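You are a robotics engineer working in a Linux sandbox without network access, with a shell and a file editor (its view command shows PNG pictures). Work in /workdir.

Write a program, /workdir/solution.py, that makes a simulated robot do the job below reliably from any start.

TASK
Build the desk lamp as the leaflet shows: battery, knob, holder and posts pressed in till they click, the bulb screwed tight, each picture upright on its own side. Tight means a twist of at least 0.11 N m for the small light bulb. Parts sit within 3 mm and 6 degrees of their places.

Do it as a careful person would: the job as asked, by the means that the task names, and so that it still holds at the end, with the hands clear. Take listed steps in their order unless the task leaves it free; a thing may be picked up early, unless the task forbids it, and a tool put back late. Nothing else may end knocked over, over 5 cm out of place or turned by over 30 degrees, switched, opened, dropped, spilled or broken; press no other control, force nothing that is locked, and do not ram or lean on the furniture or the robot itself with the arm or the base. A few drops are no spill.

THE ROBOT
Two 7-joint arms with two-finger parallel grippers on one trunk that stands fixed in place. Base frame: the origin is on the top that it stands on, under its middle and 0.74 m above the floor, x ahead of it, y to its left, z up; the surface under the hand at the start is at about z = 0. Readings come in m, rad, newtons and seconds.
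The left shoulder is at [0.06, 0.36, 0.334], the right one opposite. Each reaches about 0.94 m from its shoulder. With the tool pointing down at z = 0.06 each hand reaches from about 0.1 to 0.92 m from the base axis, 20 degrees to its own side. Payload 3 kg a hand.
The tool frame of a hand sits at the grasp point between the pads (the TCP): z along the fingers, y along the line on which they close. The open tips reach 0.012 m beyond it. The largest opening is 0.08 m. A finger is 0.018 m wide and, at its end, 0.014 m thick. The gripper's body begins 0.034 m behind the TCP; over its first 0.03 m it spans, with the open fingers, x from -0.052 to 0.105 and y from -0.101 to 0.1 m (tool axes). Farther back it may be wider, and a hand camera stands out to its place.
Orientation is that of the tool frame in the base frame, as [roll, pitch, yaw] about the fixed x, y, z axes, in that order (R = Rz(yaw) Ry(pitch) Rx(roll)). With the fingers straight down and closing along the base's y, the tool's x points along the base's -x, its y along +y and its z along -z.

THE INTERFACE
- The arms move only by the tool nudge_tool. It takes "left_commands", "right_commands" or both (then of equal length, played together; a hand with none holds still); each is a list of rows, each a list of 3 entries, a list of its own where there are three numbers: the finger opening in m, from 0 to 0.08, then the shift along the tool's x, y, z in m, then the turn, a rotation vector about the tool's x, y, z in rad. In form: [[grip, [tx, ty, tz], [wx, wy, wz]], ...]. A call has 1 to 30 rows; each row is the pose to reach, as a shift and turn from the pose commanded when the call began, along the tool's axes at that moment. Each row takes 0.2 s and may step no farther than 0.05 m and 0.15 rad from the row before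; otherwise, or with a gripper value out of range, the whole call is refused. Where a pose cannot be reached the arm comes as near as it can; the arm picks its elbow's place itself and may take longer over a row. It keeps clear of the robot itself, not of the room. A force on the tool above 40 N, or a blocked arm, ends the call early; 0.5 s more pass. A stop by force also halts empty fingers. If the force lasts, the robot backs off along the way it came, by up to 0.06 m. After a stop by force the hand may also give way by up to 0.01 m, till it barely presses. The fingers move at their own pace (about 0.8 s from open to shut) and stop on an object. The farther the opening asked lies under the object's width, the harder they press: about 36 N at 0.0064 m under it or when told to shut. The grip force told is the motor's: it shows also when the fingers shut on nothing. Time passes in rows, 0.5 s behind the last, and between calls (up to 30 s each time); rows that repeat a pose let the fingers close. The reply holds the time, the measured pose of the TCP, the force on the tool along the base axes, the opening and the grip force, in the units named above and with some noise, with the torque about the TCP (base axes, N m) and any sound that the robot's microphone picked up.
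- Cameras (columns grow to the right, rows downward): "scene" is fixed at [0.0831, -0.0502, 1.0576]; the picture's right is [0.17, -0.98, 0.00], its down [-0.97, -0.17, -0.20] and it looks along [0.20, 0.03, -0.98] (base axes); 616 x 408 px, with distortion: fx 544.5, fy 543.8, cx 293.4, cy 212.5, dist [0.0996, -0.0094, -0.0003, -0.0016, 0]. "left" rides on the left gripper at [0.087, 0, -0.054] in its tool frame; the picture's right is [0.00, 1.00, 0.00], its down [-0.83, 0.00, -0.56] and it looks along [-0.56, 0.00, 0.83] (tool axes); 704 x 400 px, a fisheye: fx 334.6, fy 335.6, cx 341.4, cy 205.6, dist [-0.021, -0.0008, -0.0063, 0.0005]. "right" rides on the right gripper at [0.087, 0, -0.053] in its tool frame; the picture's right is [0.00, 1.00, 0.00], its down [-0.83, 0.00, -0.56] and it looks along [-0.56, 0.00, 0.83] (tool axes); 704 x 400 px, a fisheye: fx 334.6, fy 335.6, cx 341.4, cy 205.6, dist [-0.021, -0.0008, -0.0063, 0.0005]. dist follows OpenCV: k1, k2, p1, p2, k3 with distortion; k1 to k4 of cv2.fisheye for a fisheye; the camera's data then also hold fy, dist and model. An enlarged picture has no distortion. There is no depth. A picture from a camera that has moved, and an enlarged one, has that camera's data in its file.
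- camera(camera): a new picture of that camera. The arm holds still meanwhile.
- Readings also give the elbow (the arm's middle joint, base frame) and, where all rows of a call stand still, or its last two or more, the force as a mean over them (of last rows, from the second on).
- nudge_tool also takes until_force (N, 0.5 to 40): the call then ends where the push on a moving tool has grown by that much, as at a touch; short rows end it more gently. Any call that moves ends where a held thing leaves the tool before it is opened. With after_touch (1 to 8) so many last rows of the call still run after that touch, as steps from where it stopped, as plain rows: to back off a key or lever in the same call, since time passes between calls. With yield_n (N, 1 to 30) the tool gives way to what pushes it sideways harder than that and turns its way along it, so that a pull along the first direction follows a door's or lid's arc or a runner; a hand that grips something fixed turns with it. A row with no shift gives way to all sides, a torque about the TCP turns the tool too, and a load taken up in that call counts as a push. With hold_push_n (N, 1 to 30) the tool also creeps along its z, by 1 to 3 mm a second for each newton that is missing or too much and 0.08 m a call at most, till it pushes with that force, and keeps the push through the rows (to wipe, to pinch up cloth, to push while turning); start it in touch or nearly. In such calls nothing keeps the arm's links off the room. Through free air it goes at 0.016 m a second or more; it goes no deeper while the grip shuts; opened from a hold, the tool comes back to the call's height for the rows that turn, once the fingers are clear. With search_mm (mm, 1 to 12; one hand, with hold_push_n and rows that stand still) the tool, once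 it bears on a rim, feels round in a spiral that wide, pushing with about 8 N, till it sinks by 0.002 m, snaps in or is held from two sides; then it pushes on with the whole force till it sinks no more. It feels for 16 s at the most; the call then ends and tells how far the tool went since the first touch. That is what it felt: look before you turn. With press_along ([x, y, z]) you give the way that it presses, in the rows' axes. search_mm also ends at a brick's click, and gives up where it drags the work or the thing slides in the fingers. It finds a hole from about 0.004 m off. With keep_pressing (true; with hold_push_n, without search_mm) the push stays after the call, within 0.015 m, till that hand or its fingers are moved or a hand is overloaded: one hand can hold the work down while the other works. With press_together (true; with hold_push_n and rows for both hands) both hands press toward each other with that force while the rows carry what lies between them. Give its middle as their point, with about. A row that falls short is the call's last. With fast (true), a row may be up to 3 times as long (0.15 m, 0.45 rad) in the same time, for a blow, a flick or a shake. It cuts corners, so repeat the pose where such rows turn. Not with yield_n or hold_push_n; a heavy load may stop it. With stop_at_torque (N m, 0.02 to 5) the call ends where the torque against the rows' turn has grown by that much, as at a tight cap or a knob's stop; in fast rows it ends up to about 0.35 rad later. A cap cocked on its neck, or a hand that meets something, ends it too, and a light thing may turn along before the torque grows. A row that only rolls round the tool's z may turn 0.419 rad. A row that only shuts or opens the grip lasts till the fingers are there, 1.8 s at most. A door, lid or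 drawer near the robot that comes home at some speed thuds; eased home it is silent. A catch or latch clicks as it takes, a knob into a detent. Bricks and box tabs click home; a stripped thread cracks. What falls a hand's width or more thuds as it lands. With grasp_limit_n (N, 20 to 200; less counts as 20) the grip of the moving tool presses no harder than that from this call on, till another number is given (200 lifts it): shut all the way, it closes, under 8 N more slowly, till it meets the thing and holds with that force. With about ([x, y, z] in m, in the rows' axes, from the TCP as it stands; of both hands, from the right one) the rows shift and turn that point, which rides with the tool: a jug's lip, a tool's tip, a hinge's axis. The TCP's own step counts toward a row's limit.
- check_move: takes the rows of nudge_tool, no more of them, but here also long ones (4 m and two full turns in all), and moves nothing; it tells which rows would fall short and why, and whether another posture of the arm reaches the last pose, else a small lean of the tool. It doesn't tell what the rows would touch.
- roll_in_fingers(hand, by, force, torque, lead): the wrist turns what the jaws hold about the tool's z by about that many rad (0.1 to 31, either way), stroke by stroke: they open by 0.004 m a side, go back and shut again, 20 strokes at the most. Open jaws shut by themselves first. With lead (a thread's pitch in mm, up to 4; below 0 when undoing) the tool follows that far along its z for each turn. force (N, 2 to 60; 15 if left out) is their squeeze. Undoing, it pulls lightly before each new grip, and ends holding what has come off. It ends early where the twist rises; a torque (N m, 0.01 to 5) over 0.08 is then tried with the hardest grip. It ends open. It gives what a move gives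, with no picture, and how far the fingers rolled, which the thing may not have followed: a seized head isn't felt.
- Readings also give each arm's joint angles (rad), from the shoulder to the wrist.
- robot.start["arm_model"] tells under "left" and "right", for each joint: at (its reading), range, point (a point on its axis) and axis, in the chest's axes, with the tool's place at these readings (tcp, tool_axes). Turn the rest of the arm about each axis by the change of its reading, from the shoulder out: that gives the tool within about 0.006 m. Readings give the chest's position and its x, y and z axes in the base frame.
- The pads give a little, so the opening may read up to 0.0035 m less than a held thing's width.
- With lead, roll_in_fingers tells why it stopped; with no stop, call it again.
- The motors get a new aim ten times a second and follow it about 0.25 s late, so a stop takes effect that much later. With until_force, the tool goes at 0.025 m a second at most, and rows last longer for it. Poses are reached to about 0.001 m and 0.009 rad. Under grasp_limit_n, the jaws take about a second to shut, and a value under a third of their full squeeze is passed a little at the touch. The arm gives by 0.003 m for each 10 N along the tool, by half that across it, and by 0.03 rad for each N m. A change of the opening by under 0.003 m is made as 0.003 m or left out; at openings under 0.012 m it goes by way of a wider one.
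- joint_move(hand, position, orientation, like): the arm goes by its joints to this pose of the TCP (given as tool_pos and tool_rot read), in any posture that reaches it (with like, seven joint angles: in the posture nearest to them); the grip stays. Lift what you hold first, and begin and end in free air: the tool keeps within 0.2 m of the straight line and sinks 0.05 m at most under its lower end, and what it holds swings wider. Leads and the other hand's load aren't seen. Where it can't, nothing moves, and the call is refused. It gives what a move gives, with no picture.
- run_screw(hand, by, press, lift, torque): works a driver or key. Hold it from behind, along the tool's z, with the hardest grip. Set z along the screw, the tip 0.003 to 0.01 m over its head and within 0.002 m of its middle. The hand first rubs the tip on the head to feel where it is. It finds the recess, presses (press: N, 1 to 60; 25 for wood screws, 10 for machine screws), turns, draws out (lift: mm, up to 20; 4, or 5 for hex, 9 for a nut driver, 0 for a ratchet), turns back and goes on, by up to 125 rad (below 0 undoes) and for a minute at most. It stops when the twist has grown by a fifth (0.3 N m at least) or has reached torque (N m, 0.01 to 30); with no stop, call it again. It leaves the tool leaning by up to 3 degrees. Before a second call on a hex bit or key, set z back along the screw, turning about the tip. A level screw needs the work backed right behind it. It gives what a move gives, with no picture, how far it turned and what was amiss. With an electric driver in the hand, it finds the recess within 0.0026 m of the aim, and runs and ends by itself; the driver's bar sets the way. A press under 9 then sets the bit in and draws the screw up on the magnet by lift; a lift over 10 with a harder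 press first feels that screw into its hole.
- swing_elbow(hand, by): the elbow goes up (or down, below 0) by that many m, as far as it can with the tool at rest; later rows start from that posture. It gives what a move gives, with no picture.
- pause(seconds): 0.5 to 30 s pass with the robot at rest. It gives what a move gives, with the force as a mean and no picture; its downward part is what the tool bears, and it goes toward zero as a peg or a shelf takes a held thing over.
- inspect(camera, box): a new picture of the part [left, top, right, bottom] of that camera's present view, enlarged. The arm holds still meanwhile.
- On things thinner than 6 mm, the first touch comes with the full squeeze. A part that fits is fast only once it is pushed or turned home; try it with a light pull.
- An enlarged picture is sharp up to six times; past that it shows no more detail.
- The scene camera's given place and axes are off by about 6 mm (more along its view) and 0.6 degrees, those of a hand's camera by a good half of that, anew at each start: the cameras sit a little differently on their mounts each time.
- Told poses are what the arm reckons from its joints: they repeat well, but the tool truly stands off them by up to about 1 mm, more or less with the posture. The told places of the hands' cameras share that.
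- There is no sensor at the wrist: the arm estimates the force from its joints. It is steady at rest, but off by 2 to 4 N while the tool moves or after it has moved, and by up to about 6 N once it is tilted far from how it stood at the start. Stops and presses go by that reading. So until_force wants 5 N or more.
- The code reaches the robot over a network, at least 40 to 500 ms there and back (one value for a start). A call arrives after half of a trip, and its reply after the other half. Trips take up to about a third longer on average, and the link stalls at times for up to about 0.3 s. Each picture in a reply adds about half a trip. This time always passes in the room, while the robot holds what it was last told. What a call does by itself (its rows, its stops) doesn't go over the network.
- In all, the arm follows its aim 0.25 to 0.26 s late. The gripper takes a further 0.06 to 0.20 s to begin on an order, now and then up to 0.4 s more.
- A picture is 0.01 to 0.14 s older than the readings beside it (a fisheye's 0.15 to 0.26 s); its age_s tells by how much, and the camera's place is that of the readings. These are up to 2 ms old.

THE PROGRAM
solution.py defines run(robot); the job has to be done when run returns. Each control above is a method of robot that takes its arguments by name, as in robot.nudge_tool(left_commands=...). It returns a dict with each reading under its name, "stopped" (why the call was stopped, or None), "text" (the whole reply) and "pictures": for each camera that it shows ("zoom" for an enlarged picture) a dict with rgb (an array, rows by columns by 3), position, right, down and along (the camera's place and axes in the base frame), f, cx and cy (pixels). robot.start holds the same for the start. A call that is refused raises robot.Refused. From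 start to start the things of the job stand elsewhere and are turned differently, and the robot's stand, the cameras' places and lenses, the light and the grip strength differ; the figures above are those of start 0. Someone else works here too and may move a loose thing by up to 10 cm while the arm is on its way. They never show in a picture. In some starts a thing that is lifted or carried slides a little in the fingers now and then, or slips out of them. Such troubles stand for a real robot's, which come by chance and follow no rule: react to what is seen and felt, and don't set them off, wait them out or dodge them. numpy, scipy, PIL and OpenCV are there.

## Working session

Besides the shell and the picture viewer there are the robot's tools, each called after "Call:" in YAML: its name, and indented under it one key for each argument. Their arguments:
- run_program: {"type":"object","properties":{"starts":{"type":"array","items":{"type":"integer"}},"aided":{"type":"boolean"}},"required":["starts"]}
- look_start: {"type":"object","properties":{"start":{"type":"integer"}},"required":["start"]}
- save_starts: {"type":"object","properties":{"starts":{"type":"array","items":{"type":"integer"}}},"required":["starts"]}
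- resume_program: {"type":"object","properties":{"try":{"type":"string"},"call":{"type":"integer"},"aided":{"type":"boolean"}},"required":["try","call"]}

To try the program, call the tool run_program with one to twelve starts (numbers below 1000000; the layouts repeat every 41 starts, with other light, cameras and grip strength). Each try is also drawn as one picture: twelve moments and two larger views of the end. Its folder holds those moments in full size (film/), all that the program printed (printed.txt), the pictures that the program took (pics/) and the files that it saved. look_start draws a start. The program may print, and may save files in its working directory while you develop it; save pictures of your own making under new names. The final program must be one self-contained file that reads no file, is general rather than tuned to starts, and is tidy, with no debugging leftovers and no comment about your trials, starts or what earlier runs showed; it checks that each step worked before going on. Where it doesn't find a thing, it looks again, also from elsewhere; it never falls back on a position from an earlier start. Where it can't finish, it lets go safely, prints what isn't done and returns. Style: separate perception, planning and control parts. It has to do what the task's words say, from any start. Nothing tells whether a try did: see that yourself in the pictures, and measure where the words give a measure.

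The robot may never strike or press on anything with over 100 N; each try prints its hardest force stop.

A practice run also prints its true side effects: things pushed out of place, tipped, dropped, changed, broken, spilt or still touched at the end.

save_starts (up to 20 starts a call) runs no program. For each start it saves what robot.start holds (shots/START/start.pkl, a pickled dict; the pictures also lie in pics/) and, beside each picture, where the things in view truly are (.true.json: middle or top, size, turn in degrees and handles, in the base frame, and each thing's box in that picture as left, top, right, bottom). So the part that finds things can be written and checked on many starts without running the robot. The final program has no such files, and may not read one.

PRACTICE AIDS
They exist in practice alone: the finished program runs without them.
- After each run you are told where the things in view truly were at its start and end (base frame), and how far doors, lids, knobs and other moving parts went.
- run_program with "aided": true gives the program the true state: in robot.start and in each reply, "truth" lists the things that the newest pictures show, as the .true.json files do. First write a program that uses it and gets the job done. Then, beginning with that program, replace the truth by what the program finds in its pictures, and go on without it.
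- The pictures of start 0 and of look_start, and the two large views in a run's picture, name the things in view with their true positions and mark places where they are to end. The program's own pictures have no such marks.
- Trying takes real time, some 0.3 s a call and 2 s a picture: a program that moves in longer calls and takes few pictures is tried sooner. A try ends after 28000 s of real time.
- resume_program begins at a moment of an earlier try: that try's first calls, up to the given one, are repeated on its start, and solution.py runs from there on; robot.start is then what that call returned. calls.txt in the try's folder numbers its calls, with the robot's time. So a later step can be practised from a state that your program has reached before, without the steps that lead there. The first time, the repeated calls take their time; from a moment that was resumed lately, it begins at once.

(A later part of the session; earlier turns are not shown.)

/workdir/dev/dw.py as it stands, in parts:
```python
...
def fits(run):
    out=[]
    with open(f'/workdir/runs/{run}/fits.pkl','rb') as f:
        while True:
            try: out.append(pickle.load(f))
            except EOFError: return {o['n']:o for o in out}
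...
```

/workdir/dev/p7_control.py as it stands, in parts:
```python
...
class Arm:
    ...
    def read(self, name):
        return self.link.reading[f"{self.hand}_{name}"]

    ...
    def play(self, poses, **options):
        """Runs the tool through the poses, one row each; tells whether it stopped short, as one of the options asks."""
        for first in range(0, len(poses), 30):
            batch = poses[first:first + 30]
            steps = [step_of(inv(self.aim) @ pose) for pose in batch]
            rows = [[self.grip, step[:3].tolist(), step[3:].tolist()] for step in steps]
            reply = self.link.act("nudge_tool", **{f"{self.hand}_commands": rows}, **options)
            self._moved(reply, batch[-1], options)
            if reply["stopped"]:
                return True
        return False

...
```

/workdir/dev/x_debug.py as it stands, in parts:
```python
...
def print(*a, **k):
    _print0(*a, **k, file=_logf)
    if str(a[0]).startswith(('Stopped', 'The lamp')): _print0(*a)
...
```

View /workdir/tmp/a.png

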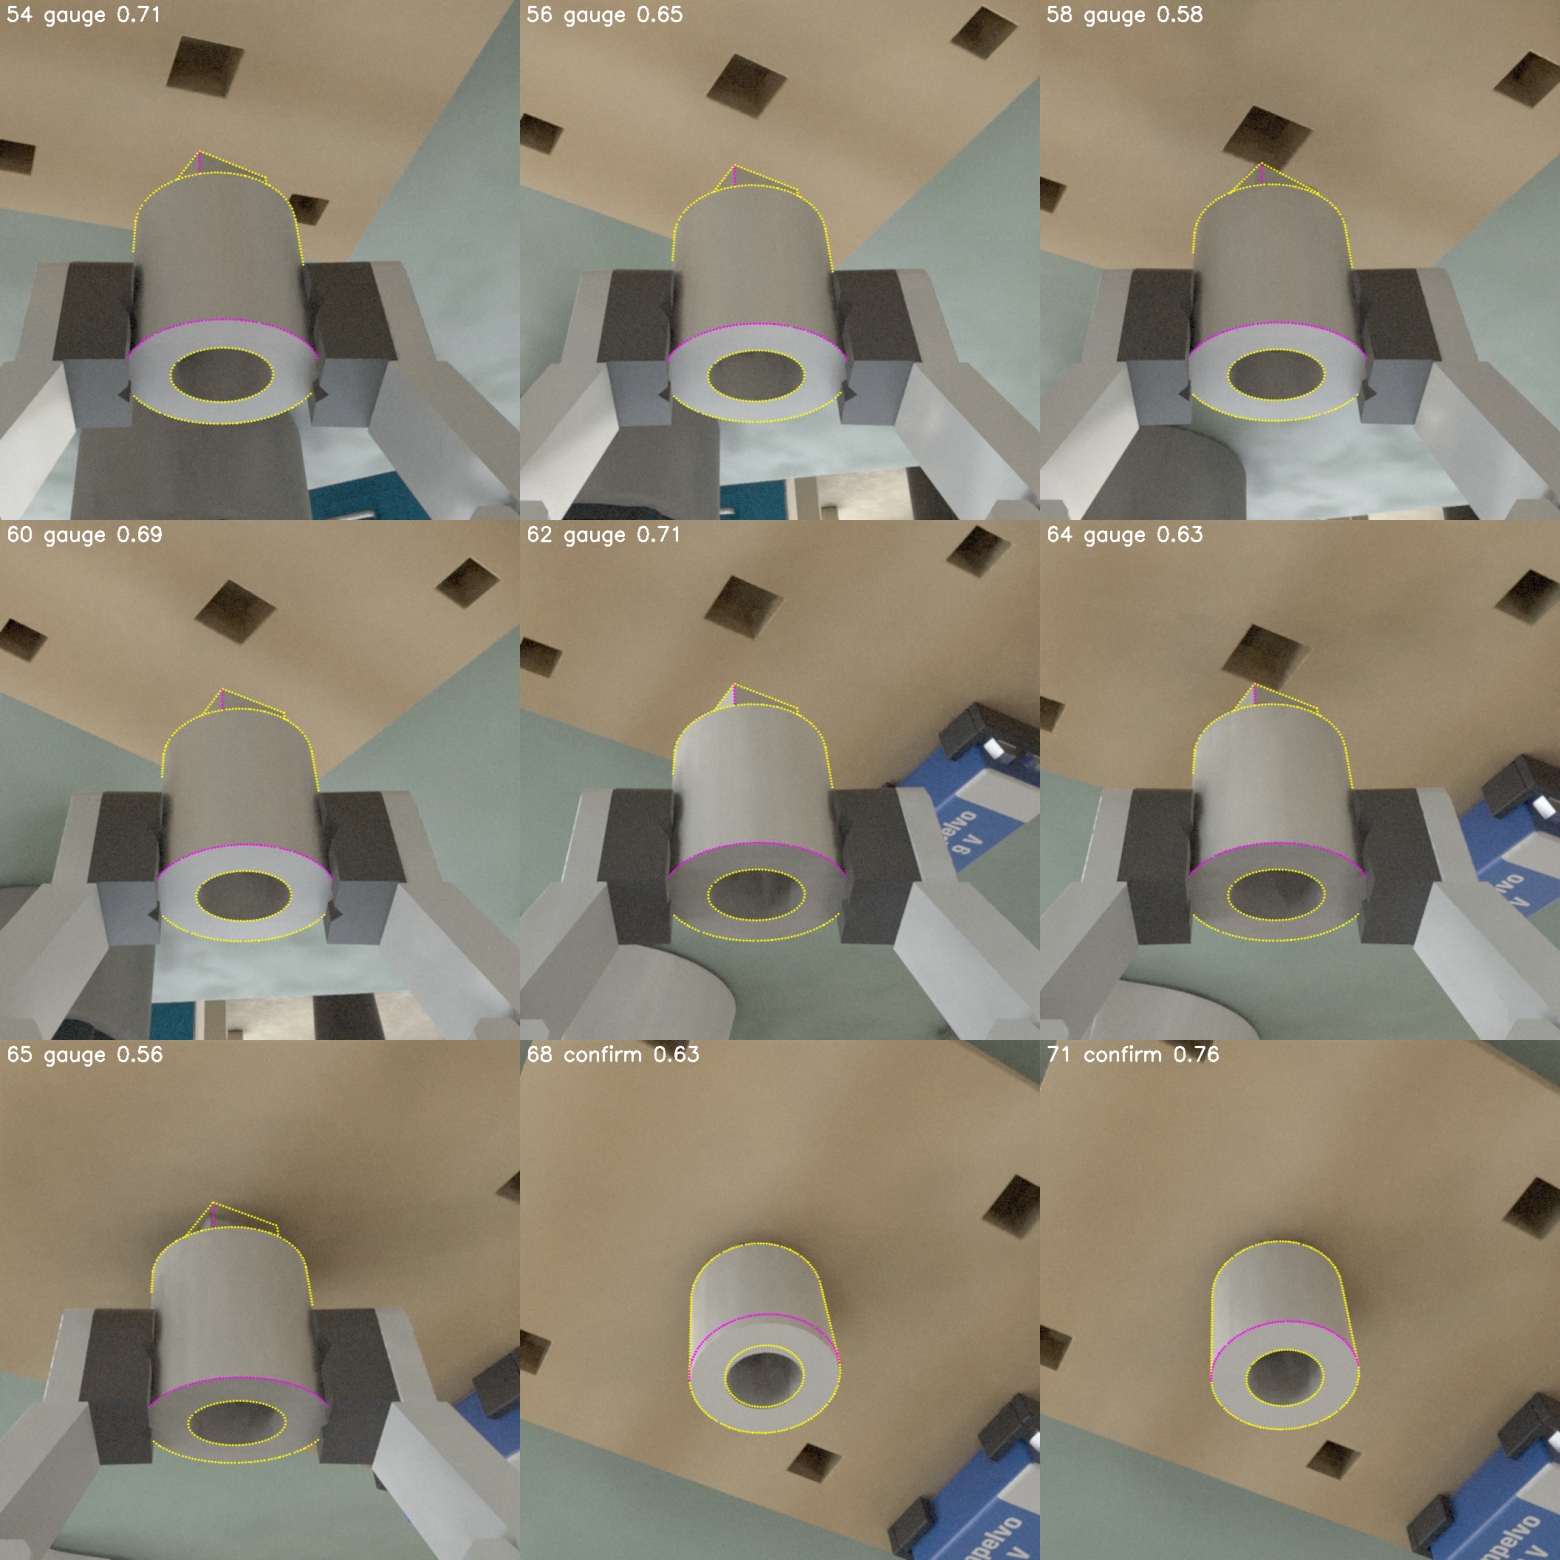

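```bash
cd /workdir; for r in runs/038_start2[0-7] runs/038_start3* runs/039_start{9,24,28}; do echo "## $r"; awk '/^===== holder/{on=1} /^===== bulb/{on=0} on && /^ *[0-9]+ +[0-9.]+ (lower|insert|press_home)/' $r/log.txt | sed -E 's/rows [0-9]+ \[[^]]*\]//; s/nudge_tool//' | cut -c1-200; done
```

```text
## runs/038_start20
 198  402.8 lower     right  [375.3  12.   48.9] F [ 1.  -1.2 -0.7] Mz 0.19 w 26.0 g 45  {'until_force': 8.0}  stopped in row 9 (right hand): force
 201  408.4 insert    right  [375.1  13.   47.5] F [ 0.7  2.3 -0.1] Mz 0.11 w 25.3 g 45  {'until_force': 32.0}  stopped in row 11 (right hand): force
 214  423.2 press_home right  [378.1   8.2  98. ] F [ 0.8 -1.3  0. ] Mz 0.17 w 37.4 g 0    
 215  424.6 press_home right  [377.9   8.3  98. ] F [ 0.8 -1.3  0. ] Mz 0.17 w 0.0 g 32    
 216  426.0 press_home right pause      [377.9   8.3  98. ] F [ 0.9 -1.2  0. ] Mz 0.16 w 0.0 g 31    
 217  428.6 press_home right  [378.6   8.4  63.3] F [-0.1 -0.5  0.4] Mz 0.15 w 0.0 g 31  {'until_force': 8.0}  stopped in row 2 (right hand): force
 218  430.0 press_home right pause      [378.5   8.3  63.3] F [-0.4 -0.7  0. ] Mz 0.16 w 0.0 g 31    
 219  432.7 press_home right  [378.2   8.2  58.4] F [-0.3 -0.6  0. ] Mz 0.14 w 0.0 g 31  {'until_force': 32.0} {'heard': 'snap'} stopped in row 8 (right hand): force
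 220  434.0 press_home right  [378.7   8.1 108.9] F [ 0.9 -0.6 -0.2] Mz 0.13 w 0.0 g 31    
 221  435.5 press_home right  [378.6   8.2 108.4] F [ 0.8 -0.5 -0.3] Mz 0.13 w 40.0 g 0    
## runs/038_start21
 330  651.1 lower     right  [365.6 123.9  48.9] F [1.9 1.2 2.5] Mz 0.01 w 26.4 g 24  {'until_force': 8.0}  stopped in row 10 (right hand): force
 333  656.1 insert    right  [366.7 124.5  45.4] F [-5.2 -2.9 31.3] Mz 0.19 w 26.1 g 24  {'until_force': 32.0}  
 344  666.4 press_home right  [362.3 126.3  96.9] F [1.7 0.6 4. ] Mz 0.06 w 37.2 g 0    
 345  667.7 press_home right  [362.2 126.6  97.1] F [1.5 0.2 2.9] Mz 0.07 w 0.0 g 19    
 346  668.8 press_home right pause      [362.2 126.5  97.1] F [1.5 0.3 2.8] Mz 0.08 w 0.0 g 19    
 347  671.3 press_home right  [362.3 126.4  61.3] F [1.1 0.3 3.9] Mz 0.17 w 0.0 g 19  {'until_force': 8.0}  stopped in row 2 (right hand): force
 348  672.4 press_home right pause      [362.5 126.4  61.3] F [1.5 0.5 3.4] Mz 0.17 w 0.0 g 18    
 349  674.7 press_home right  [362.6 126.7  58.5] F [-3.9 -8.4 28.8] Mz 0.02 w 0.0 g 19  {'until_force': 32.0} {'heard': 'snap'} 
 350  676.0 press_home right  [363.  126.5  96.8] F [ 2.3 -0.4  0.6] Mz -0.07 w 0.0 g 18    
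 351  677.3 press_home right  [363.1 126.7  97.9] F [ 1.8 -0.6  0.6] Mz -0.03 w 39.9 g 0    
## runs/038_start22
 195  397.1 lower     right  [444.7  13.7  49.2] F [-0.3  0.2 -1.7] Mz -0.05 w 25.9 g 42  {'until_force': 8.0}  stopped in row 10 (right hand): force
 198  402.9 insert    right  [445.   14.5  47.2] F [ 1.  -0.2  1. ] Mz 0.11 w 25.6 g 42  {'until_force': 32.0}  stopped in row 12 (right hand): force
 209  415.3 press_home right  [448.6  10.2  98.6] F [ 1.3  0.6 -1.8] Mz 0.06 w 37.5 g 0    
 210  416.7 press_home right  [448.5  10.2  98.4] F [ 1.3  0.5 -1.7] Mz 0.05 w 0.0 g 33    
 211  418.0 press_home right pause      [448.5  10.2  98.4] F [ 1.3  0.5 -1.7] Mz 0.05 w 0.0 g 32    
 212  420.6 press_home right  [448.3  10.5  62.9] F [2.1 1.1 0.3] Mz -0.05 w 0.0 g 32  {'until_force': 8.0}  stopped in row 2 (right hand): force
 213  421.9 press_home right pause      [448.3  10.4  63. ] F [ 2.1  1.1 -0.5] Mz -0.05 w 0.0 g 32    
 214  424.4 press_home right  [447.6   9.4  58.5] F [-6.3 -7.5 21.3] Mz 0.04 w 0.0 g 33  {'until_force': 32.0} {'heard': 'snap'} 
 215  425.8 press_home right  [448.1  10.2  99.5] F [ 0.9 -0.1 -0.1] Mz -0.17 w 0.0 g 32    
 216  427.2 press_home right  [448.4  10.3  99.7] F [ 0.8  0.  -0.2] Mz -0.19 w 40.0 g 0    
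## runs/038_start23
 228  427.0 lower     right  [230.  102.   47.7] F [-0.4 -0.4 -0.8] Mz -0.01 w 26.4 g 26  {'until_force': 8.0}  stopped in row 9 (right hand): force
 231  432.3 insert    right  [230.5 102.9  46. ] F [-0.9  0.   0.1] Mz 0.00 w 26.1 g 25  {'until_force': 32.0}  stopped in row 12 (right hand): force
 242  443.8 press_home right  [225.5 105.7  98.2] F [-0.5 -0.8  3. ] Mz 0.05 w 37.3 g 0    
 243  445.1 press_home right  [225.5 105.6  98.2] F [-0.5 -0.9  3. ] Mz 0.03 w 0.0 g 19    
 244  446.4 press_home right pause      [225.5 105.6  98.2] F [-0.5 -0.7  3. ] Mz 0.04 w 0.0 g 18    
 245  448.9 press_home right  [224.3 104.7  61.8] F [ 0.6 -2.1  4.9] Mz -0.08 w 0.0 g 18  {'until_force': 8.0}  stopped in row 2 (right hand): force
 246  450.2 press_home right pause      [224.4 104.8  61.9] F [ 1.  -1.9  4. ] Mz -0.07 w 0.0 g 19    
 247  452.9 press_home right  [224.1 104.8  58.3] F [ 0.4 -1.3  3.8] Mz 0.08 w 0.0 g 19  {'until_force': 32.0} {'heard': 'snap'} stopped in row 8 (right hand): force
 248  454.2 press_home right  [224.8 105.1 107.8] F [ 0.  -0.4  0.7] Mz -0.23 w 0.0 g 19    
 249  455.7 press_home right  [224.7 105.1 108. ] F [-0.1 -0.5  0.7] Mz -0.22 w 39.9 g 0    
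## runs/038_start24
 296  649.5 lower     right  [382.5 -54.   48. ] F [-1.1 -1.1  2.9] Mz 0.07 w 26.5 g 22  {'until_force': 8.0}  stopped in row 9 (right hand): force
 299  655.4 insert    right  [382.8 -54.3  42.3] F [ 0.  -0.7  4.4] Mz 0.07 w 26.5 g 22  {'until_force': 32.0} {'heard': 'snap'} stopped in row 12 (right hand): force
## runs/038_start25
 204  379.0 lower     right  [357.7  20.8  48.4] F [ 0.2 -0.6 -0.8] Mz -0.04 w 26.0 g 36  {'until_force': 8.0}  stopped in row 9 (right hand): force
 207  384.0 insert    right  [357.6  20.7  47.6] F [-0.9 -2.1  2.3] Mz -0.15 w 25.6 g 36  {'until_force': 32.0}  stopped in row 11 (right hand): force
 218  395.2 press_home right  [356.4  14.9  97.3] F [1.3 1.1 1.8] Mz 0.11 w 37.6 g 0    
 219  396.5 press_home right  [356.4  14.9  98.3] F [1.4 0.9 1.4] Mz 0.07 w 0.0 g 28    
 220  397.7 press_home right pause      [356.4  14.9  98.3] F [1.4 0.9 1.3] Mz 0.06 w 0.0 g 28    
 221  400.1 press_home right  [356.5  15.5  63.6] F [ 1.1 -0.3  2.5] Mz 0.10 w 0.0 g 28  {'until_force': 8.0}  stopped in row 2 (right hand): force
 222  401.4 press_home right pause      [356.6  15.5  63.7] F [ 0.9 -0.4  2.2] Mz 0.08 w 0.0 g 28    
 223  403.7 press_home right  [356.   15.2  58.3] F [-8.  -7.8 25.6] Mz 0.16 w 0.0 g 28  {'until_force': 32.0} {'heard': 'snap'} 
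 224  405.0 press_home right  [357.2  14.7  99.5] F [1.3 0.6 0. ] Mz -0.01 w 0.0 g 28    
 225  406.3 press_home right  [357.2  14.8  99.3] F [1.2 0.5 0.1] Mz -0.01 w 40.1 g 0    
## runs/038_start26
 213  370.2 lower     left   [421.7 114.4  48. ] F [ 1.6 -1.4 -2.6] Mz 0.02 w 25.6 g 36  {'until_force': 8.0}  stopped in row 9 (left hand): force
 216  375.3 insert    left   [422.2 114.1  43.4] F [-0.3 -0.9  0.8] Mz -0.08 w 25.4 g 36  {'until_force': 32.0} {'heard': 'snap'} stopped in row 12 (left hand): force
## runs/038_start27
 202  393.1 lower     left   [179.4  21.   48.9] F [-0.3 -0.4 -1.8] Mz 0.18 w 27.3 g 36  {'until_force': 8.0}  stopped in row 9 (left hand): force
 205  398.6 insert    left   [179.   20.8  42.3] F [ 0.7 -0.8 -1.6] Mz 0.00 w 27.3 g 36  {'until_force': 32.0} {'heard': 'snap'} stopped in row 12 (left hand): force
## runs/038_start30
 202  354.1 lower     left   [378.8  51.4  48.7] F [ 0.4 -0.4  1.2] Mz 0.19 w 26.2 g 41  {'until_force': 8.0}  stopped in row 9 (left hand): force
 205  359.1 insert    left   [378.9  51.   42.7] F [ 0.5 -0.7  2. ] Mz 0.08 w 26.2 g 41  {'until_force': 32.0} {'heard': 'snap'} stopped in row 12 (left hand): force
## runs/038_start31
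 228  409.0 lower     left   [399.3  25.7  49.4] F [0.9 1.5 1.4] Mz 0.22 w 25.5 g 31  {'until_force': 8.0}  stopped in row 9 (left hand): force
 231  414.4 insert    left   [399.7  25.4  43.8] F [0.4 0.4 2.2] Mz 0.25 w 25.5 g 31  {'until_force': 32.0} {'heard': 'snap'} stopped in row 13 (left hand): force
## runs/039_start9
 294  617.3 lower     right  [229.  -68.   49.8] F [-0.8  0.8 -1.3] Mz 0.09 w 26.1 g 27  {'until_force': 8.0}  stopped in row 9 (right hand): force
 297  622.9 insert    right  [229.5 -67.3  46.8] F [-0.8  0.   2.3] Mz -0.13 w 25.8 g 27  {'until_force': 32.0}  stopped in row 11 (right hand): force
 308  636.1 press_home right  [230.9 -72.3  98.9] F [-1.   1.1 -1.3] Mz 0.09 w 38.0 g 0    
 309  637.7 press_home right  [230.1 -73.2  98.5] F [-0.8  2.3 -1.4] Mz -0.04 w 0.0 g 21    
 310  639.1 press_home right pause      [230.1 -73.2  98.5] F [-0.8  2.2 -1.4] Mz -0.05 w 0.0 g 21    
 311  641.8 press_home right  [231.3 -72.5  62.8] F [ 0.   0.4 -1.3] Mz 0.12 w 0.0 g 21  {'until_force': 8.0}  stopped in row 2 (right hand): force
 312  643.2 press_home right pause      [231.2 -72.5  62.8] F [ 0.   0.4 -1.3] Mz 0.11 w 0.0 g 21    
 313  645.7 press_home right  [230.3 -73.6  58.5] F [-5.1 -7.4 27.7] Mz 0.09 w 0.0 g 22  {'until_force': 32.0} {'heard': 'snap'} 
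 314  647.2 press_home right  [231.2 -72.6  98.3] F [ 0.2  0.6 -3.8] Mz -0.04 w 0.0 g 22    
 315  648.9 press_home right  [231.5 -72.3  98.6] F [ 0.8  0.7 -4. ] Mz -0.03 w 40.0 g 0    
## runs/039_start24
 294  628.0 lower     right  [382.  -55.6  47.7] F [ 0.7 -0.4  2.4] Mz 0.07 w 26.5 g 22  {'until_force': 8.0}  stopped in row 9 (right hand): force
 297  633.6 insert    right  [382.5 -55.6  42. ] F [-8.4 -8.2 30.4] Mz 0.09 w 26.3 g 22  {'until_force': 32.0} {'heard': 'snap'} 
## runs/039_start28
 258  485.9 lower     right  [195.9  48.5  48.7] F [ 0.3  1.1 -2.1] Mz 0.13 w 26.3 g 34  {'until_force': 8.0}  stopped in row 9 (right hand): force
 261  490.8 insert    right  [195.9  48.3  42.2] F [-0.5 -1.4  2.5] Mz 0.12 w 25.9 g 34  {'until_force': 32.0} {'heard': 'snap'} stopped in row 12 (right hand): force
```

```bash
cd /workdir/dev; export OMP_NUM_THREADS=1; cat > /tmp/t.py <<'E'
import sys
sys.argv=['x']; exec(open('/workdir/dev/dw.py').read().split("if __name__")[0])
F=fits('039_start29')
for n in (62,64,65,68,71,74):
    o=F[n]; print(n,o['who'],'axis',o['pose'][:3,2]*1e3,'foot',o['pose'][:3,3]*1e3,'tool',o['tool'][:3,3]*1e3,'tool x',o['tool'][:3,0],'z',o['tool'][:3,2]*1e3)
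E
python3 /tmp/t.py; cd ..; for r in runs/03[3-9]_start*; do awk -v r=$r '/^=====/{p=$2} /^ *[0-9]+ +[0-9.]+ press_home.*until_force.: (32|12)/{s[p]=s[p] (($0 ~ /heard/)?"Y":"n")} END{o=""; for(k in s) o=o " " k ":" s[k]; if(o!="") print r, o}' $r/log.txt; done; for r in runs/038_start2[0-35] runs/039_start9; do awk '/^===== holder/{on=1} /^===== bulb/{on=0} on && /insert/{f=1} on && f && /gauge/{print; f=0}' $r/log.txt; done
```

```text
62 gauge axis [  3.04  -5.73 999.98] foot [ 199.67 -109.18   65.85] tool [ 199.9 -108.8   89.3] tool x [ 0.25  0.97 -0.01] z [  -9.93  -11.87 -999.88]
64 gauge axis [  4.74   2.3  999.99] foot [ 199.62 -109.47   46.64] tool [ 199.9 -108.9   70.1] tool x [ 0.26  0.97 -0.02] z [ -11.37  -20.76 -999.72]
65 gauge axis [ -2.47 -52.28 998.63] foot [ 199.62 -108.12   26.06] tool [ 199.7 -108.9   48.3] tool x [ 0.25  0.97 -0.03] z [ -11.6   -30.03 -999.48]
68 confirm axis [ -1.38 -28.2  999.6 ] foot [ 199.1  -108.57   26.24] tool [ 191.6 -117.3  113. ] tool x [ 0.26  0.96 -0.03] z [  -9.88  -30.47 -999.49]
71 confirm axis [-10.99 -95.08 995.41] foot [ 199.18 -108.28   24.77] tool [ 192.9 -114.2  113.1] tool x [ 0.25  0.97 -0.03] z [ -13.    -27.6  -999.53]
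74 confirm axis [-13.36 -92.83 995.59] foot [ 198.97 -108.45   24.59] tool [ 192.8 -115.5  112.1] tool x [ 0.25  0.97 -0.03] z [  -8.14  -24.74 -999.66]
runs/034_start17  holder:Y
runs/034_start6  holder:Y
runs/035_start43  holder:Y
runs/035_start46  rocket:n
runs/035_start48  heart:n
runs/035_start50  rocket:n holder:Y
runs/035_start54  holder:Y
runs/035_start57  heart:n
runs/035_start59  rocket:n holder:Y
runs/036_start42  DROP:YYn
runs/036_start44  DROP:YY
runs/036_start45  DROP:nY
runs/037_start42  DROP:Y
runs/037_start44  DROP:nnn
runs/037_start45  DROP:Ynn
runs/037_start47  DROP:Y
runs/037_start52  DROP:YYnnnnnnnn
runs/037_start55  DROP:YYYYnnn
runs/038_start20  heart:n holder:Y
runs/038_start21  holder:Y
runs/038_start22  holder:Y
runs/038_start23  holder:Y
runs/038_start25  rocket:n heart:n holder:Y
runs/038_start27  heart:n
runs/039_start24  tree:n
runs/039_start29  holder:nnn
runs/039_start9  rocket:n heart:n holder:Y
     fit 31 (call 205) gauge HOLDER match 0.62 moved [  0.55   0.21  -1.04   5.    52.48 268.03]
     fit 49 (call 337) gauge HOLDER match 0.63 moved [ -0.18   0.03  -2.14   2.84 -71.8   -4.82]
     fit 31 (call 202) gauge HOLDER match 0.65 moved [   0.48   -0.01   -1.52   -7.95   59.38 -274.59]
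     fit 35 (call 235) gauge HOLDER match 0.60 moved [  0.01   0.04  -0.54  -3.8  -55.56 -23.7 ]
     fit 31 (call 211) gauge HOLDER match 0.65 moved [  0.21  -0.01  -0.7    4.3   50.31 151.29]
     fit 33 (call 301) gauge HOLDER match 0.61 moved [ 0.34 -0.03 -2.28  4.81 67.06 -4.51]
```

```bash
cd /workdir; awk '/^ *[0-9]+ +[0-9.]+ /{c=$1} c>=672 && c<=835 && !/ pause |joint_move/' runs/039_start24/log.txt | sed -E 's/nudge_tool//; s/Mz [-0-9.]+//' | cut -c1-190
```

```text
 672 1361.1 line_up   right  [346.1 -13.7 160.1] F [-0.3  0.5  2.2]  w 15.7 g 22 rows 1 [-0.12 -0.16 19.23  1.13 -1.69 -6.77] {'until_force': 8.0}  
     fit 93 (call 674) locate BASE match 0.78 moved [ 0.09  0.14 -0.09  1.34  1.96  2.19]
     fit 94 (call 675) gauge POST match 0.69 moved [-0.04  0.   -0.06 -0.05  0.43  0.01]
 676 1365.3 line_up   right  [345.9 -13.5 152.6] F [-1.   0.2  2.7]  w 15.7 g 22 rows 1 [ 0.01 -0.18  7.62 -2.74  5.87  2.02] {'until_force': 8.0}  
 678 1367.6 home_in   right  [346.  -13.5 152.7] F [-1.2  0.3  2.5]  w 15.7 g 22 rows 1 [ 0.04 -0.01  0.22  1.43 -3.13  2.03]   
 679 1369.4 home_in   right  [346.2 -13.  146.5] F [-0.6 -0.1  2.2]  w 15.7 g 22 rows 5 [ 0.03 -0.    6.   -0.   -0.   -0.  ]   
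 681 1372.6 home_in   right  [345.5 -13.5 146.7] F [0.7 0.3 2.8]  w 15.7 g 22 rows 5 [-0.26  0.23  0.    0.    0.   -0.  ]   
 683 1375.7 home_in   right  [345.5 -13.4 146.2] F [ 0.  -2.3  1.5]  w 15.7 g 22 rows 5 [ 0.12 -0.22 -0.    0.    0.   -0.  ]   
 685 1380.1 lower     right  [345.6 -12.9 134.4] F [-0.1 -0.4  3.6]  w 15.7 g 22 rows 10 [ 0.08 -0.   15.    0.    0.   -0.  ] {'until_force': 8.0}  stopped in row 10 (right hand): force
 687 1382.5 relax     right  [345.6 -12.9 134.4] F [-0.1 -0.4  3.1]  w 15.7 g 22 rows 1 [ 0.  0.  0. -0.  0. -2.]   
 688 1385.5 insert    right  [345.8 -13.5 131.6] F [-1.8 -1.1  2.6]  w 15.7 g 22 rows 9 [ 0.03 -0.02 12.92 -0.    0.   -0.  ] {'until_force': 32.0} {'heard': 'snap'} stopped in row 9 (right 
 690 1387.8 relax     right  [345.9 -13.4 131.8] F [ 0.1 -0.1  0.2]  w 15.7 g 22 rows 1 [ 0.09 -0.11 -0.2   0.01  2.    2.  ]   
 691 1389.3 let_go    right  [345.9 -13.2 132.7] F [-0.2 -0.1  2.9]  w 26.6 g 0 rows 1 [ 0.  0.  0.  0.  0. -0.]   
 692 1390.7 let_go    right  [345.3 -13.6 192.9] F [-0.4  0.7  1.5]  w 26.6 g 0 rows 3 [ -0.3   0.1 -60.    0.    0.   -0. ]   
     fit 95 (call 694) locate [('Solid match 0.71 moved [-0.85  0.48 -0.12  1.86 -0.63 -2.72]
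     fit 96 (call 695) confirm POST match 0.68 moved [-0.18  0.15  0.09 -0.47  0.59  0.37]
===== tree after call 695 cpu 172 real 1549
 696 1411.0 travel    right  [345.7 -13.7 293.2] F [-1.3 -0.8  2.2]  w 26.6 g 0 rows 4 [  -0.5     0.16 -100.      0.      0.     -0.  ]   
 699 1424.8 travel    right  [234.8 241.7  78.3] F [0.2 0.2 2.3]  w 26.6 g 0 rows 7 [ 31.02  -0.05 156.96  -0.    -0.    -0.  ] {'until_force': 10.0}  
 700 1426.2 slide     right  [234.7 241.6  77.9] F [ 0.1 -0.3  2.4]  w 79.6 g 0 rows 1 [ 0.  0.  0. -0. -0. -0.]   
     fit 97 (call 702) locate RACK match 0.84 moved [ 0.61 -0.01  0.01 -1.98  3.37  6.8 ]
 703 1429.2 slide     right  [234.7 241.6  77.9] F [0.  0.  2.4]  w 79.6 g 0 rows 1 [ 0.  0.  0. -0. -0. -0.]   
 705 1432.5 slide     right  [236.3 241.9  48.4] F [-1.2 -0.5  3.4]  w 79.6 g 0 rows 2 [ 4.69 -0.41 29.33 -2.71 -2.11 -7.17] {'until_force': 8.0}  
 707 1436.0 slide     right  [235.5 241.4  17.7] F [-1.1  0.3  3.6]  w 79.6 g 0 rows 7 [ 6.45 -0.04 29.59  3.83  2.9  -0.3 ] {'until_force': 8.0}  
 708 1442.8 slide     right  [342.7 294.   17.5] F [-3.2 -1.1  1.9]  w 79.6 g 0 rows 30 [-117.04   -0.81   23.25    0.      0.      0.  ] {'until_force': 20.0}  
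 709 1446.7 slide     right  [395.9 319.9  16.9] F [-1.1 -0.4  1.2]  w 79.6 g 0 rows 15 [-58.52  -0.41  11.63   0.     0.     0.  ] {'until_force': 20.0}  
 710 1447.7 let_go    right  [395.9 320.   17.1] F [-1.5 -0.4  1.3]  w 79.6 g 0 rows 1 [0. 0. 0. 0. 0. 0.]   
 711 1448.7 let_go    right  [391.4 317.3  17.2] F [0.1 1.6 1.8]  w 79.6 g 0 rows 1 [ 6.18  0.04 -1.23  0.    0.    0.  ]   
 712 1450.1 slide     right  [390.9 317.3  77.8] F [0.5 0.2 0.5]  w 79.6 g 0 rows 3 [-11.69  -0.02 -58.85   0.     0.     0.  ]   
 713 1451.2 slide     right  [390.7 317.4  77.3] F [0.7 0.2 0.3]  w 79.6 g 0 rows 1 [0. 0. 0. 0. 0. 0.]   
 714 1452.5 travel    right  [391.  317.3  97.6] F [-0.6  0.3  1.3]  w 79.6 g 0 rows 1 [ -3.9   -0.01 -19.62   0.     0.     0.  ]   
 732 1507.9 travel    left   [364.  476.8 156.3] F [-2.8  0.1  3. ]  w 23.4 g 0 rows 3 [-0.04  0.04 60.   -0.    0.   -0.  ] {'until_force': 10.0}  
 733 1509.1 pick      left   [363.8 476.8 156.1] F [-2.7  0.2  3.1]  w 60.5 g 0 rows 1 [ 0.  0.  0. -0.  0. -0.]   
     fit 98 (call 735) locate RACK match 0.87 moved [-0.36  0.79  0.05  1.5   1.31 -1.15]
 736 1512.8 close_on  left   [364.2 476.7 131.1] F [-2.   0.2  1.6]  w 13.9 g 0 rows 1 [ 0.32  0.29 24.91 -3.09  1.93  1.23] {'until_force': 8.0}  
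 738 1516.1 close_on  left   [365.1 477.4 124.3] F [-1.1 -0.4  1.3]  w 13.9 g 0 rows 12 [ 0.44 -0.17 35.02  4.09 -3.08  1.23] {'until_force': 8.0}  stopped in row 5 (left hand): force
 739 1517.3 close_on  left   [363.7 476.8 164.8] F [-3.2 -0.9  0.9]  w 13.9 g 0 rows 2 [  0.   0. -40.  -0.   0.  -0.]   
Setback: the tree or something else was in the fingers' way
 740 1518.7 travel    left   [363.6 476.7 205. ] F [-1.9 -0.4  2.2]  w 13.9 g 0 rows 2 [  0.2    0.14 -40.    -0.     0.    -0.  ]   
     fit 99 (call 758) berth tree match 0.46 moved [-0.16  0.37  3.94 55.35  1.28 -0.03]
 761 1585.2 travel    left   [364.  477.  156.3] F [-1.  -0.9  0.9]  w 13.9 g 0 rows 3 [ 0.12 -0.03 60.    0.   -0.    0.  ] {'until_force': 10.0}  
 762 1586.6 pick      left   [364.  477.  156.3] F [-1.2 -0.9  0.9]  w 60.1 g 0 rows 1 [ 0. -0.  0.  0. -0.  0.]   
     fit 100 (call 764) locate RACK match 0.84 moved [-0.21  0.13 -0.03 -1.29 -0.68  1.2 ]
 765 1590.5 close_on  left   [363.6 477.7 130.8] F [-3.5 -0.6 -0.5]  w 14.2 g 0 rows 2 [-0.72  0.29 25.52  1.62  5.46 -1.37] {'until_force': 8.0}  
 767 1593.5 close_on  left   [364.2 478.1 124.3] F [-1.9 -0.6  0.4]  w 14.2 g 0 rows 12 [-0.07  0.41 35.21 -3.56 -1.54 -1.37] {'until_force': 8.0}  stopped in row 4 (left hand): force
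 768 1594.7 close_on  left   [362.6 477.2 164.6] F [-1.  -0.8  0.5]  w 14.2 g 0 rows 2 [  0.   0. -40.   0.   0.  -0.]   
Setback: the tree or something else was in the fingers' way
 769 1596.0 travel    left   [362.6 477.5 205.2] F [-0.3 -1.   0.7]  w 14.2 g 0 rows 2 [  0.12  -0.06 -40.     0.     0.    -0.  ]   
     leads [[202.0, 22.0], [202.0, -17.0], [202.0, -11.0], [250.0, -17.0], [211.0, -63.0], [165.0, -35.0]] 4s
 789 1657.9 travel    left   [423.1 516.3 195.5] F [-1.4 -0.9 -0.4]  w 14.2 g 0 rows 1 [ 0.98 -0.06 19.98  0.   -0.    0.  ] {'until_force': 10.0}  
 792 1660.9 travel    left   [422.7 516.2 215. ] F [-2.3 -0.8  0.8]  w 14.2 g 0 rows 1 [ -0.98   0.06 -19.98   0.    -0.     0.  ]   
 794 1664.9 travel    left   [352.6 547.  195.8] F [-1.5 -2.   2.3]  w 14.2 g 0 rows 1 [ 0.98 -0.06 19.98  0.    0.    0.  ] {'until_force': 10.0}  
 797 1667.9 travel    left   [352.3 547.  216. ] F [-2.1  0.8 -0.3]  w 14.2 g 0 rows 1 [ -0.98   0.06 -19.98   0.     0.     0.  ]   
 800 1676.6 travel    left   [381.5 413.6 195.7] F [-0.7 -1.5  2. ]  w 14.2 g 0 rows 1 [ 0.98 -0.06 19.98  0.   -0.    0.  ] {'until_force': 10.0}  
     study score 0.58 at [366.24 478.5   58.49] z axis [-0.06 -0.03 -1.  ] 6s
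     fit 101 (call 786) study tree match 0.56 moved [    4.11     0.08   130.37 -1634.05 -2644.43    84.04]
     fit 102 (call 791) study tree match 0.75 moved [    4.11     0.08   130.37 -1634.05 -2644.43    84.04]
     fit 103 (call 796) study tree match 0.51 moved [    4.11     0.08   130.37 -1634.05 -2644.43    84.04]
     fit 104 (call 802) study tree match 0.71 moved [    4.11     0.08   130.37 -1634.05 -2644.43    84.04]
 803 1685.4 travel    left   [381.2 413.7 215.6] F [-0.4  0.1  1.5]  w 14.2 g 0 rows 1 [ -0.98   0.06 -19.98   0.    -0.     0.  ]   
     study score 0.57 at [366.35 478.38  58.8 ] z axis [-0.06 -0.03 -1.  ] 6s
     fit 105 (call 806) study tree match 0.58 moved [-0.17  0.07 -0.31  0.77  0.26 -0.06]
     fit 106 (call 810) study tree match 0.74 moved [-0.17  0.07 -0.31  0.77  0.26 -0.06]
     fit 107 (call 813) study tree match 0.46 moved [-0.17  0.07 -0.31  0.77  0.26 -0.06]
     fit 108 (call 817) study tree match 0.61 moved [-0.17  0.07 -0.31  0.77  0.26 -0.06]
 819 1725.8 travel    left   [380.5 463.  152.4] F [-0.7 -1.   1.3]  w 14.2 g 0 rows 3 [-20.42   3.81  56.29  -0.     0.     0.  ] {'until_force': 10.0}  
 820 1727.3 pick      left   [380.5 462.9 152.5] F [-0.7 -1.   1.3]  w 59.8 g 0 rows 1 [-0.  0. -0. -0.  0.  0.]   
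     fit 109 (call 822) locate tree match 0.58 moved [ 0.8  -1.4   0.27  0.67 -0.75 -0.97]
 823 1731.1 close_on  left   [376.1 467.8 129.3] F [-1.4 -1.4  1.1]  w 14.2 g 0 rows 1 [-1.66  0.25 24.08 -2.4   0.68  0.92] {'until_force': 8.0}  
 825 1735.6 close_on  left   [369.6 478.7  96.3] F [-1.5 -2.2  1.9]  w 14.2 g 0 rows 12 [ 0.26  0.51 35.35 -2.4   0.68  0.92] {'until_force': 8.0}  
 826 1736.8 shut      left   [369.5 478.5  96.4] F [-1.8 -2.4  2. ]  w 2.7 g 22 rows 1 [ 0.  0. -0.  0. -0. -0.]   
 828 1739.8 pick      left   [369.3 478.6 140.7] F [-1.2 -2.5 -0.1]  w 2.7 g 22 rows 4 [ 15.33  -2.81 -42.21   0.    -0.    -0.  ]   
 829 1742.0 travel    left   [369.3 477.7 281.2] F [-1.  -1.4  0.2]  w 2.7 g 22 rows 5 [  47.69   -8.75 -131.34    0.     -0.     -0.  ]   
 832 1750.7 travel    left   [459.9  81.2 225.6] F [-3.7  1.5  4.5]  w 2.7 g 22 rows 4 [78.79 -0.23 13.88 -0.    0.    0.  ] {'until_force': 10.0}  
 834 1753.5 hand_over left   [460.   21.  215.8] F [-3.1  1.1  2.7]  w 2.7 g 21 rows 3 [-0.33  0.28 60.44 -1.4  -1.41  3.  ]   
```

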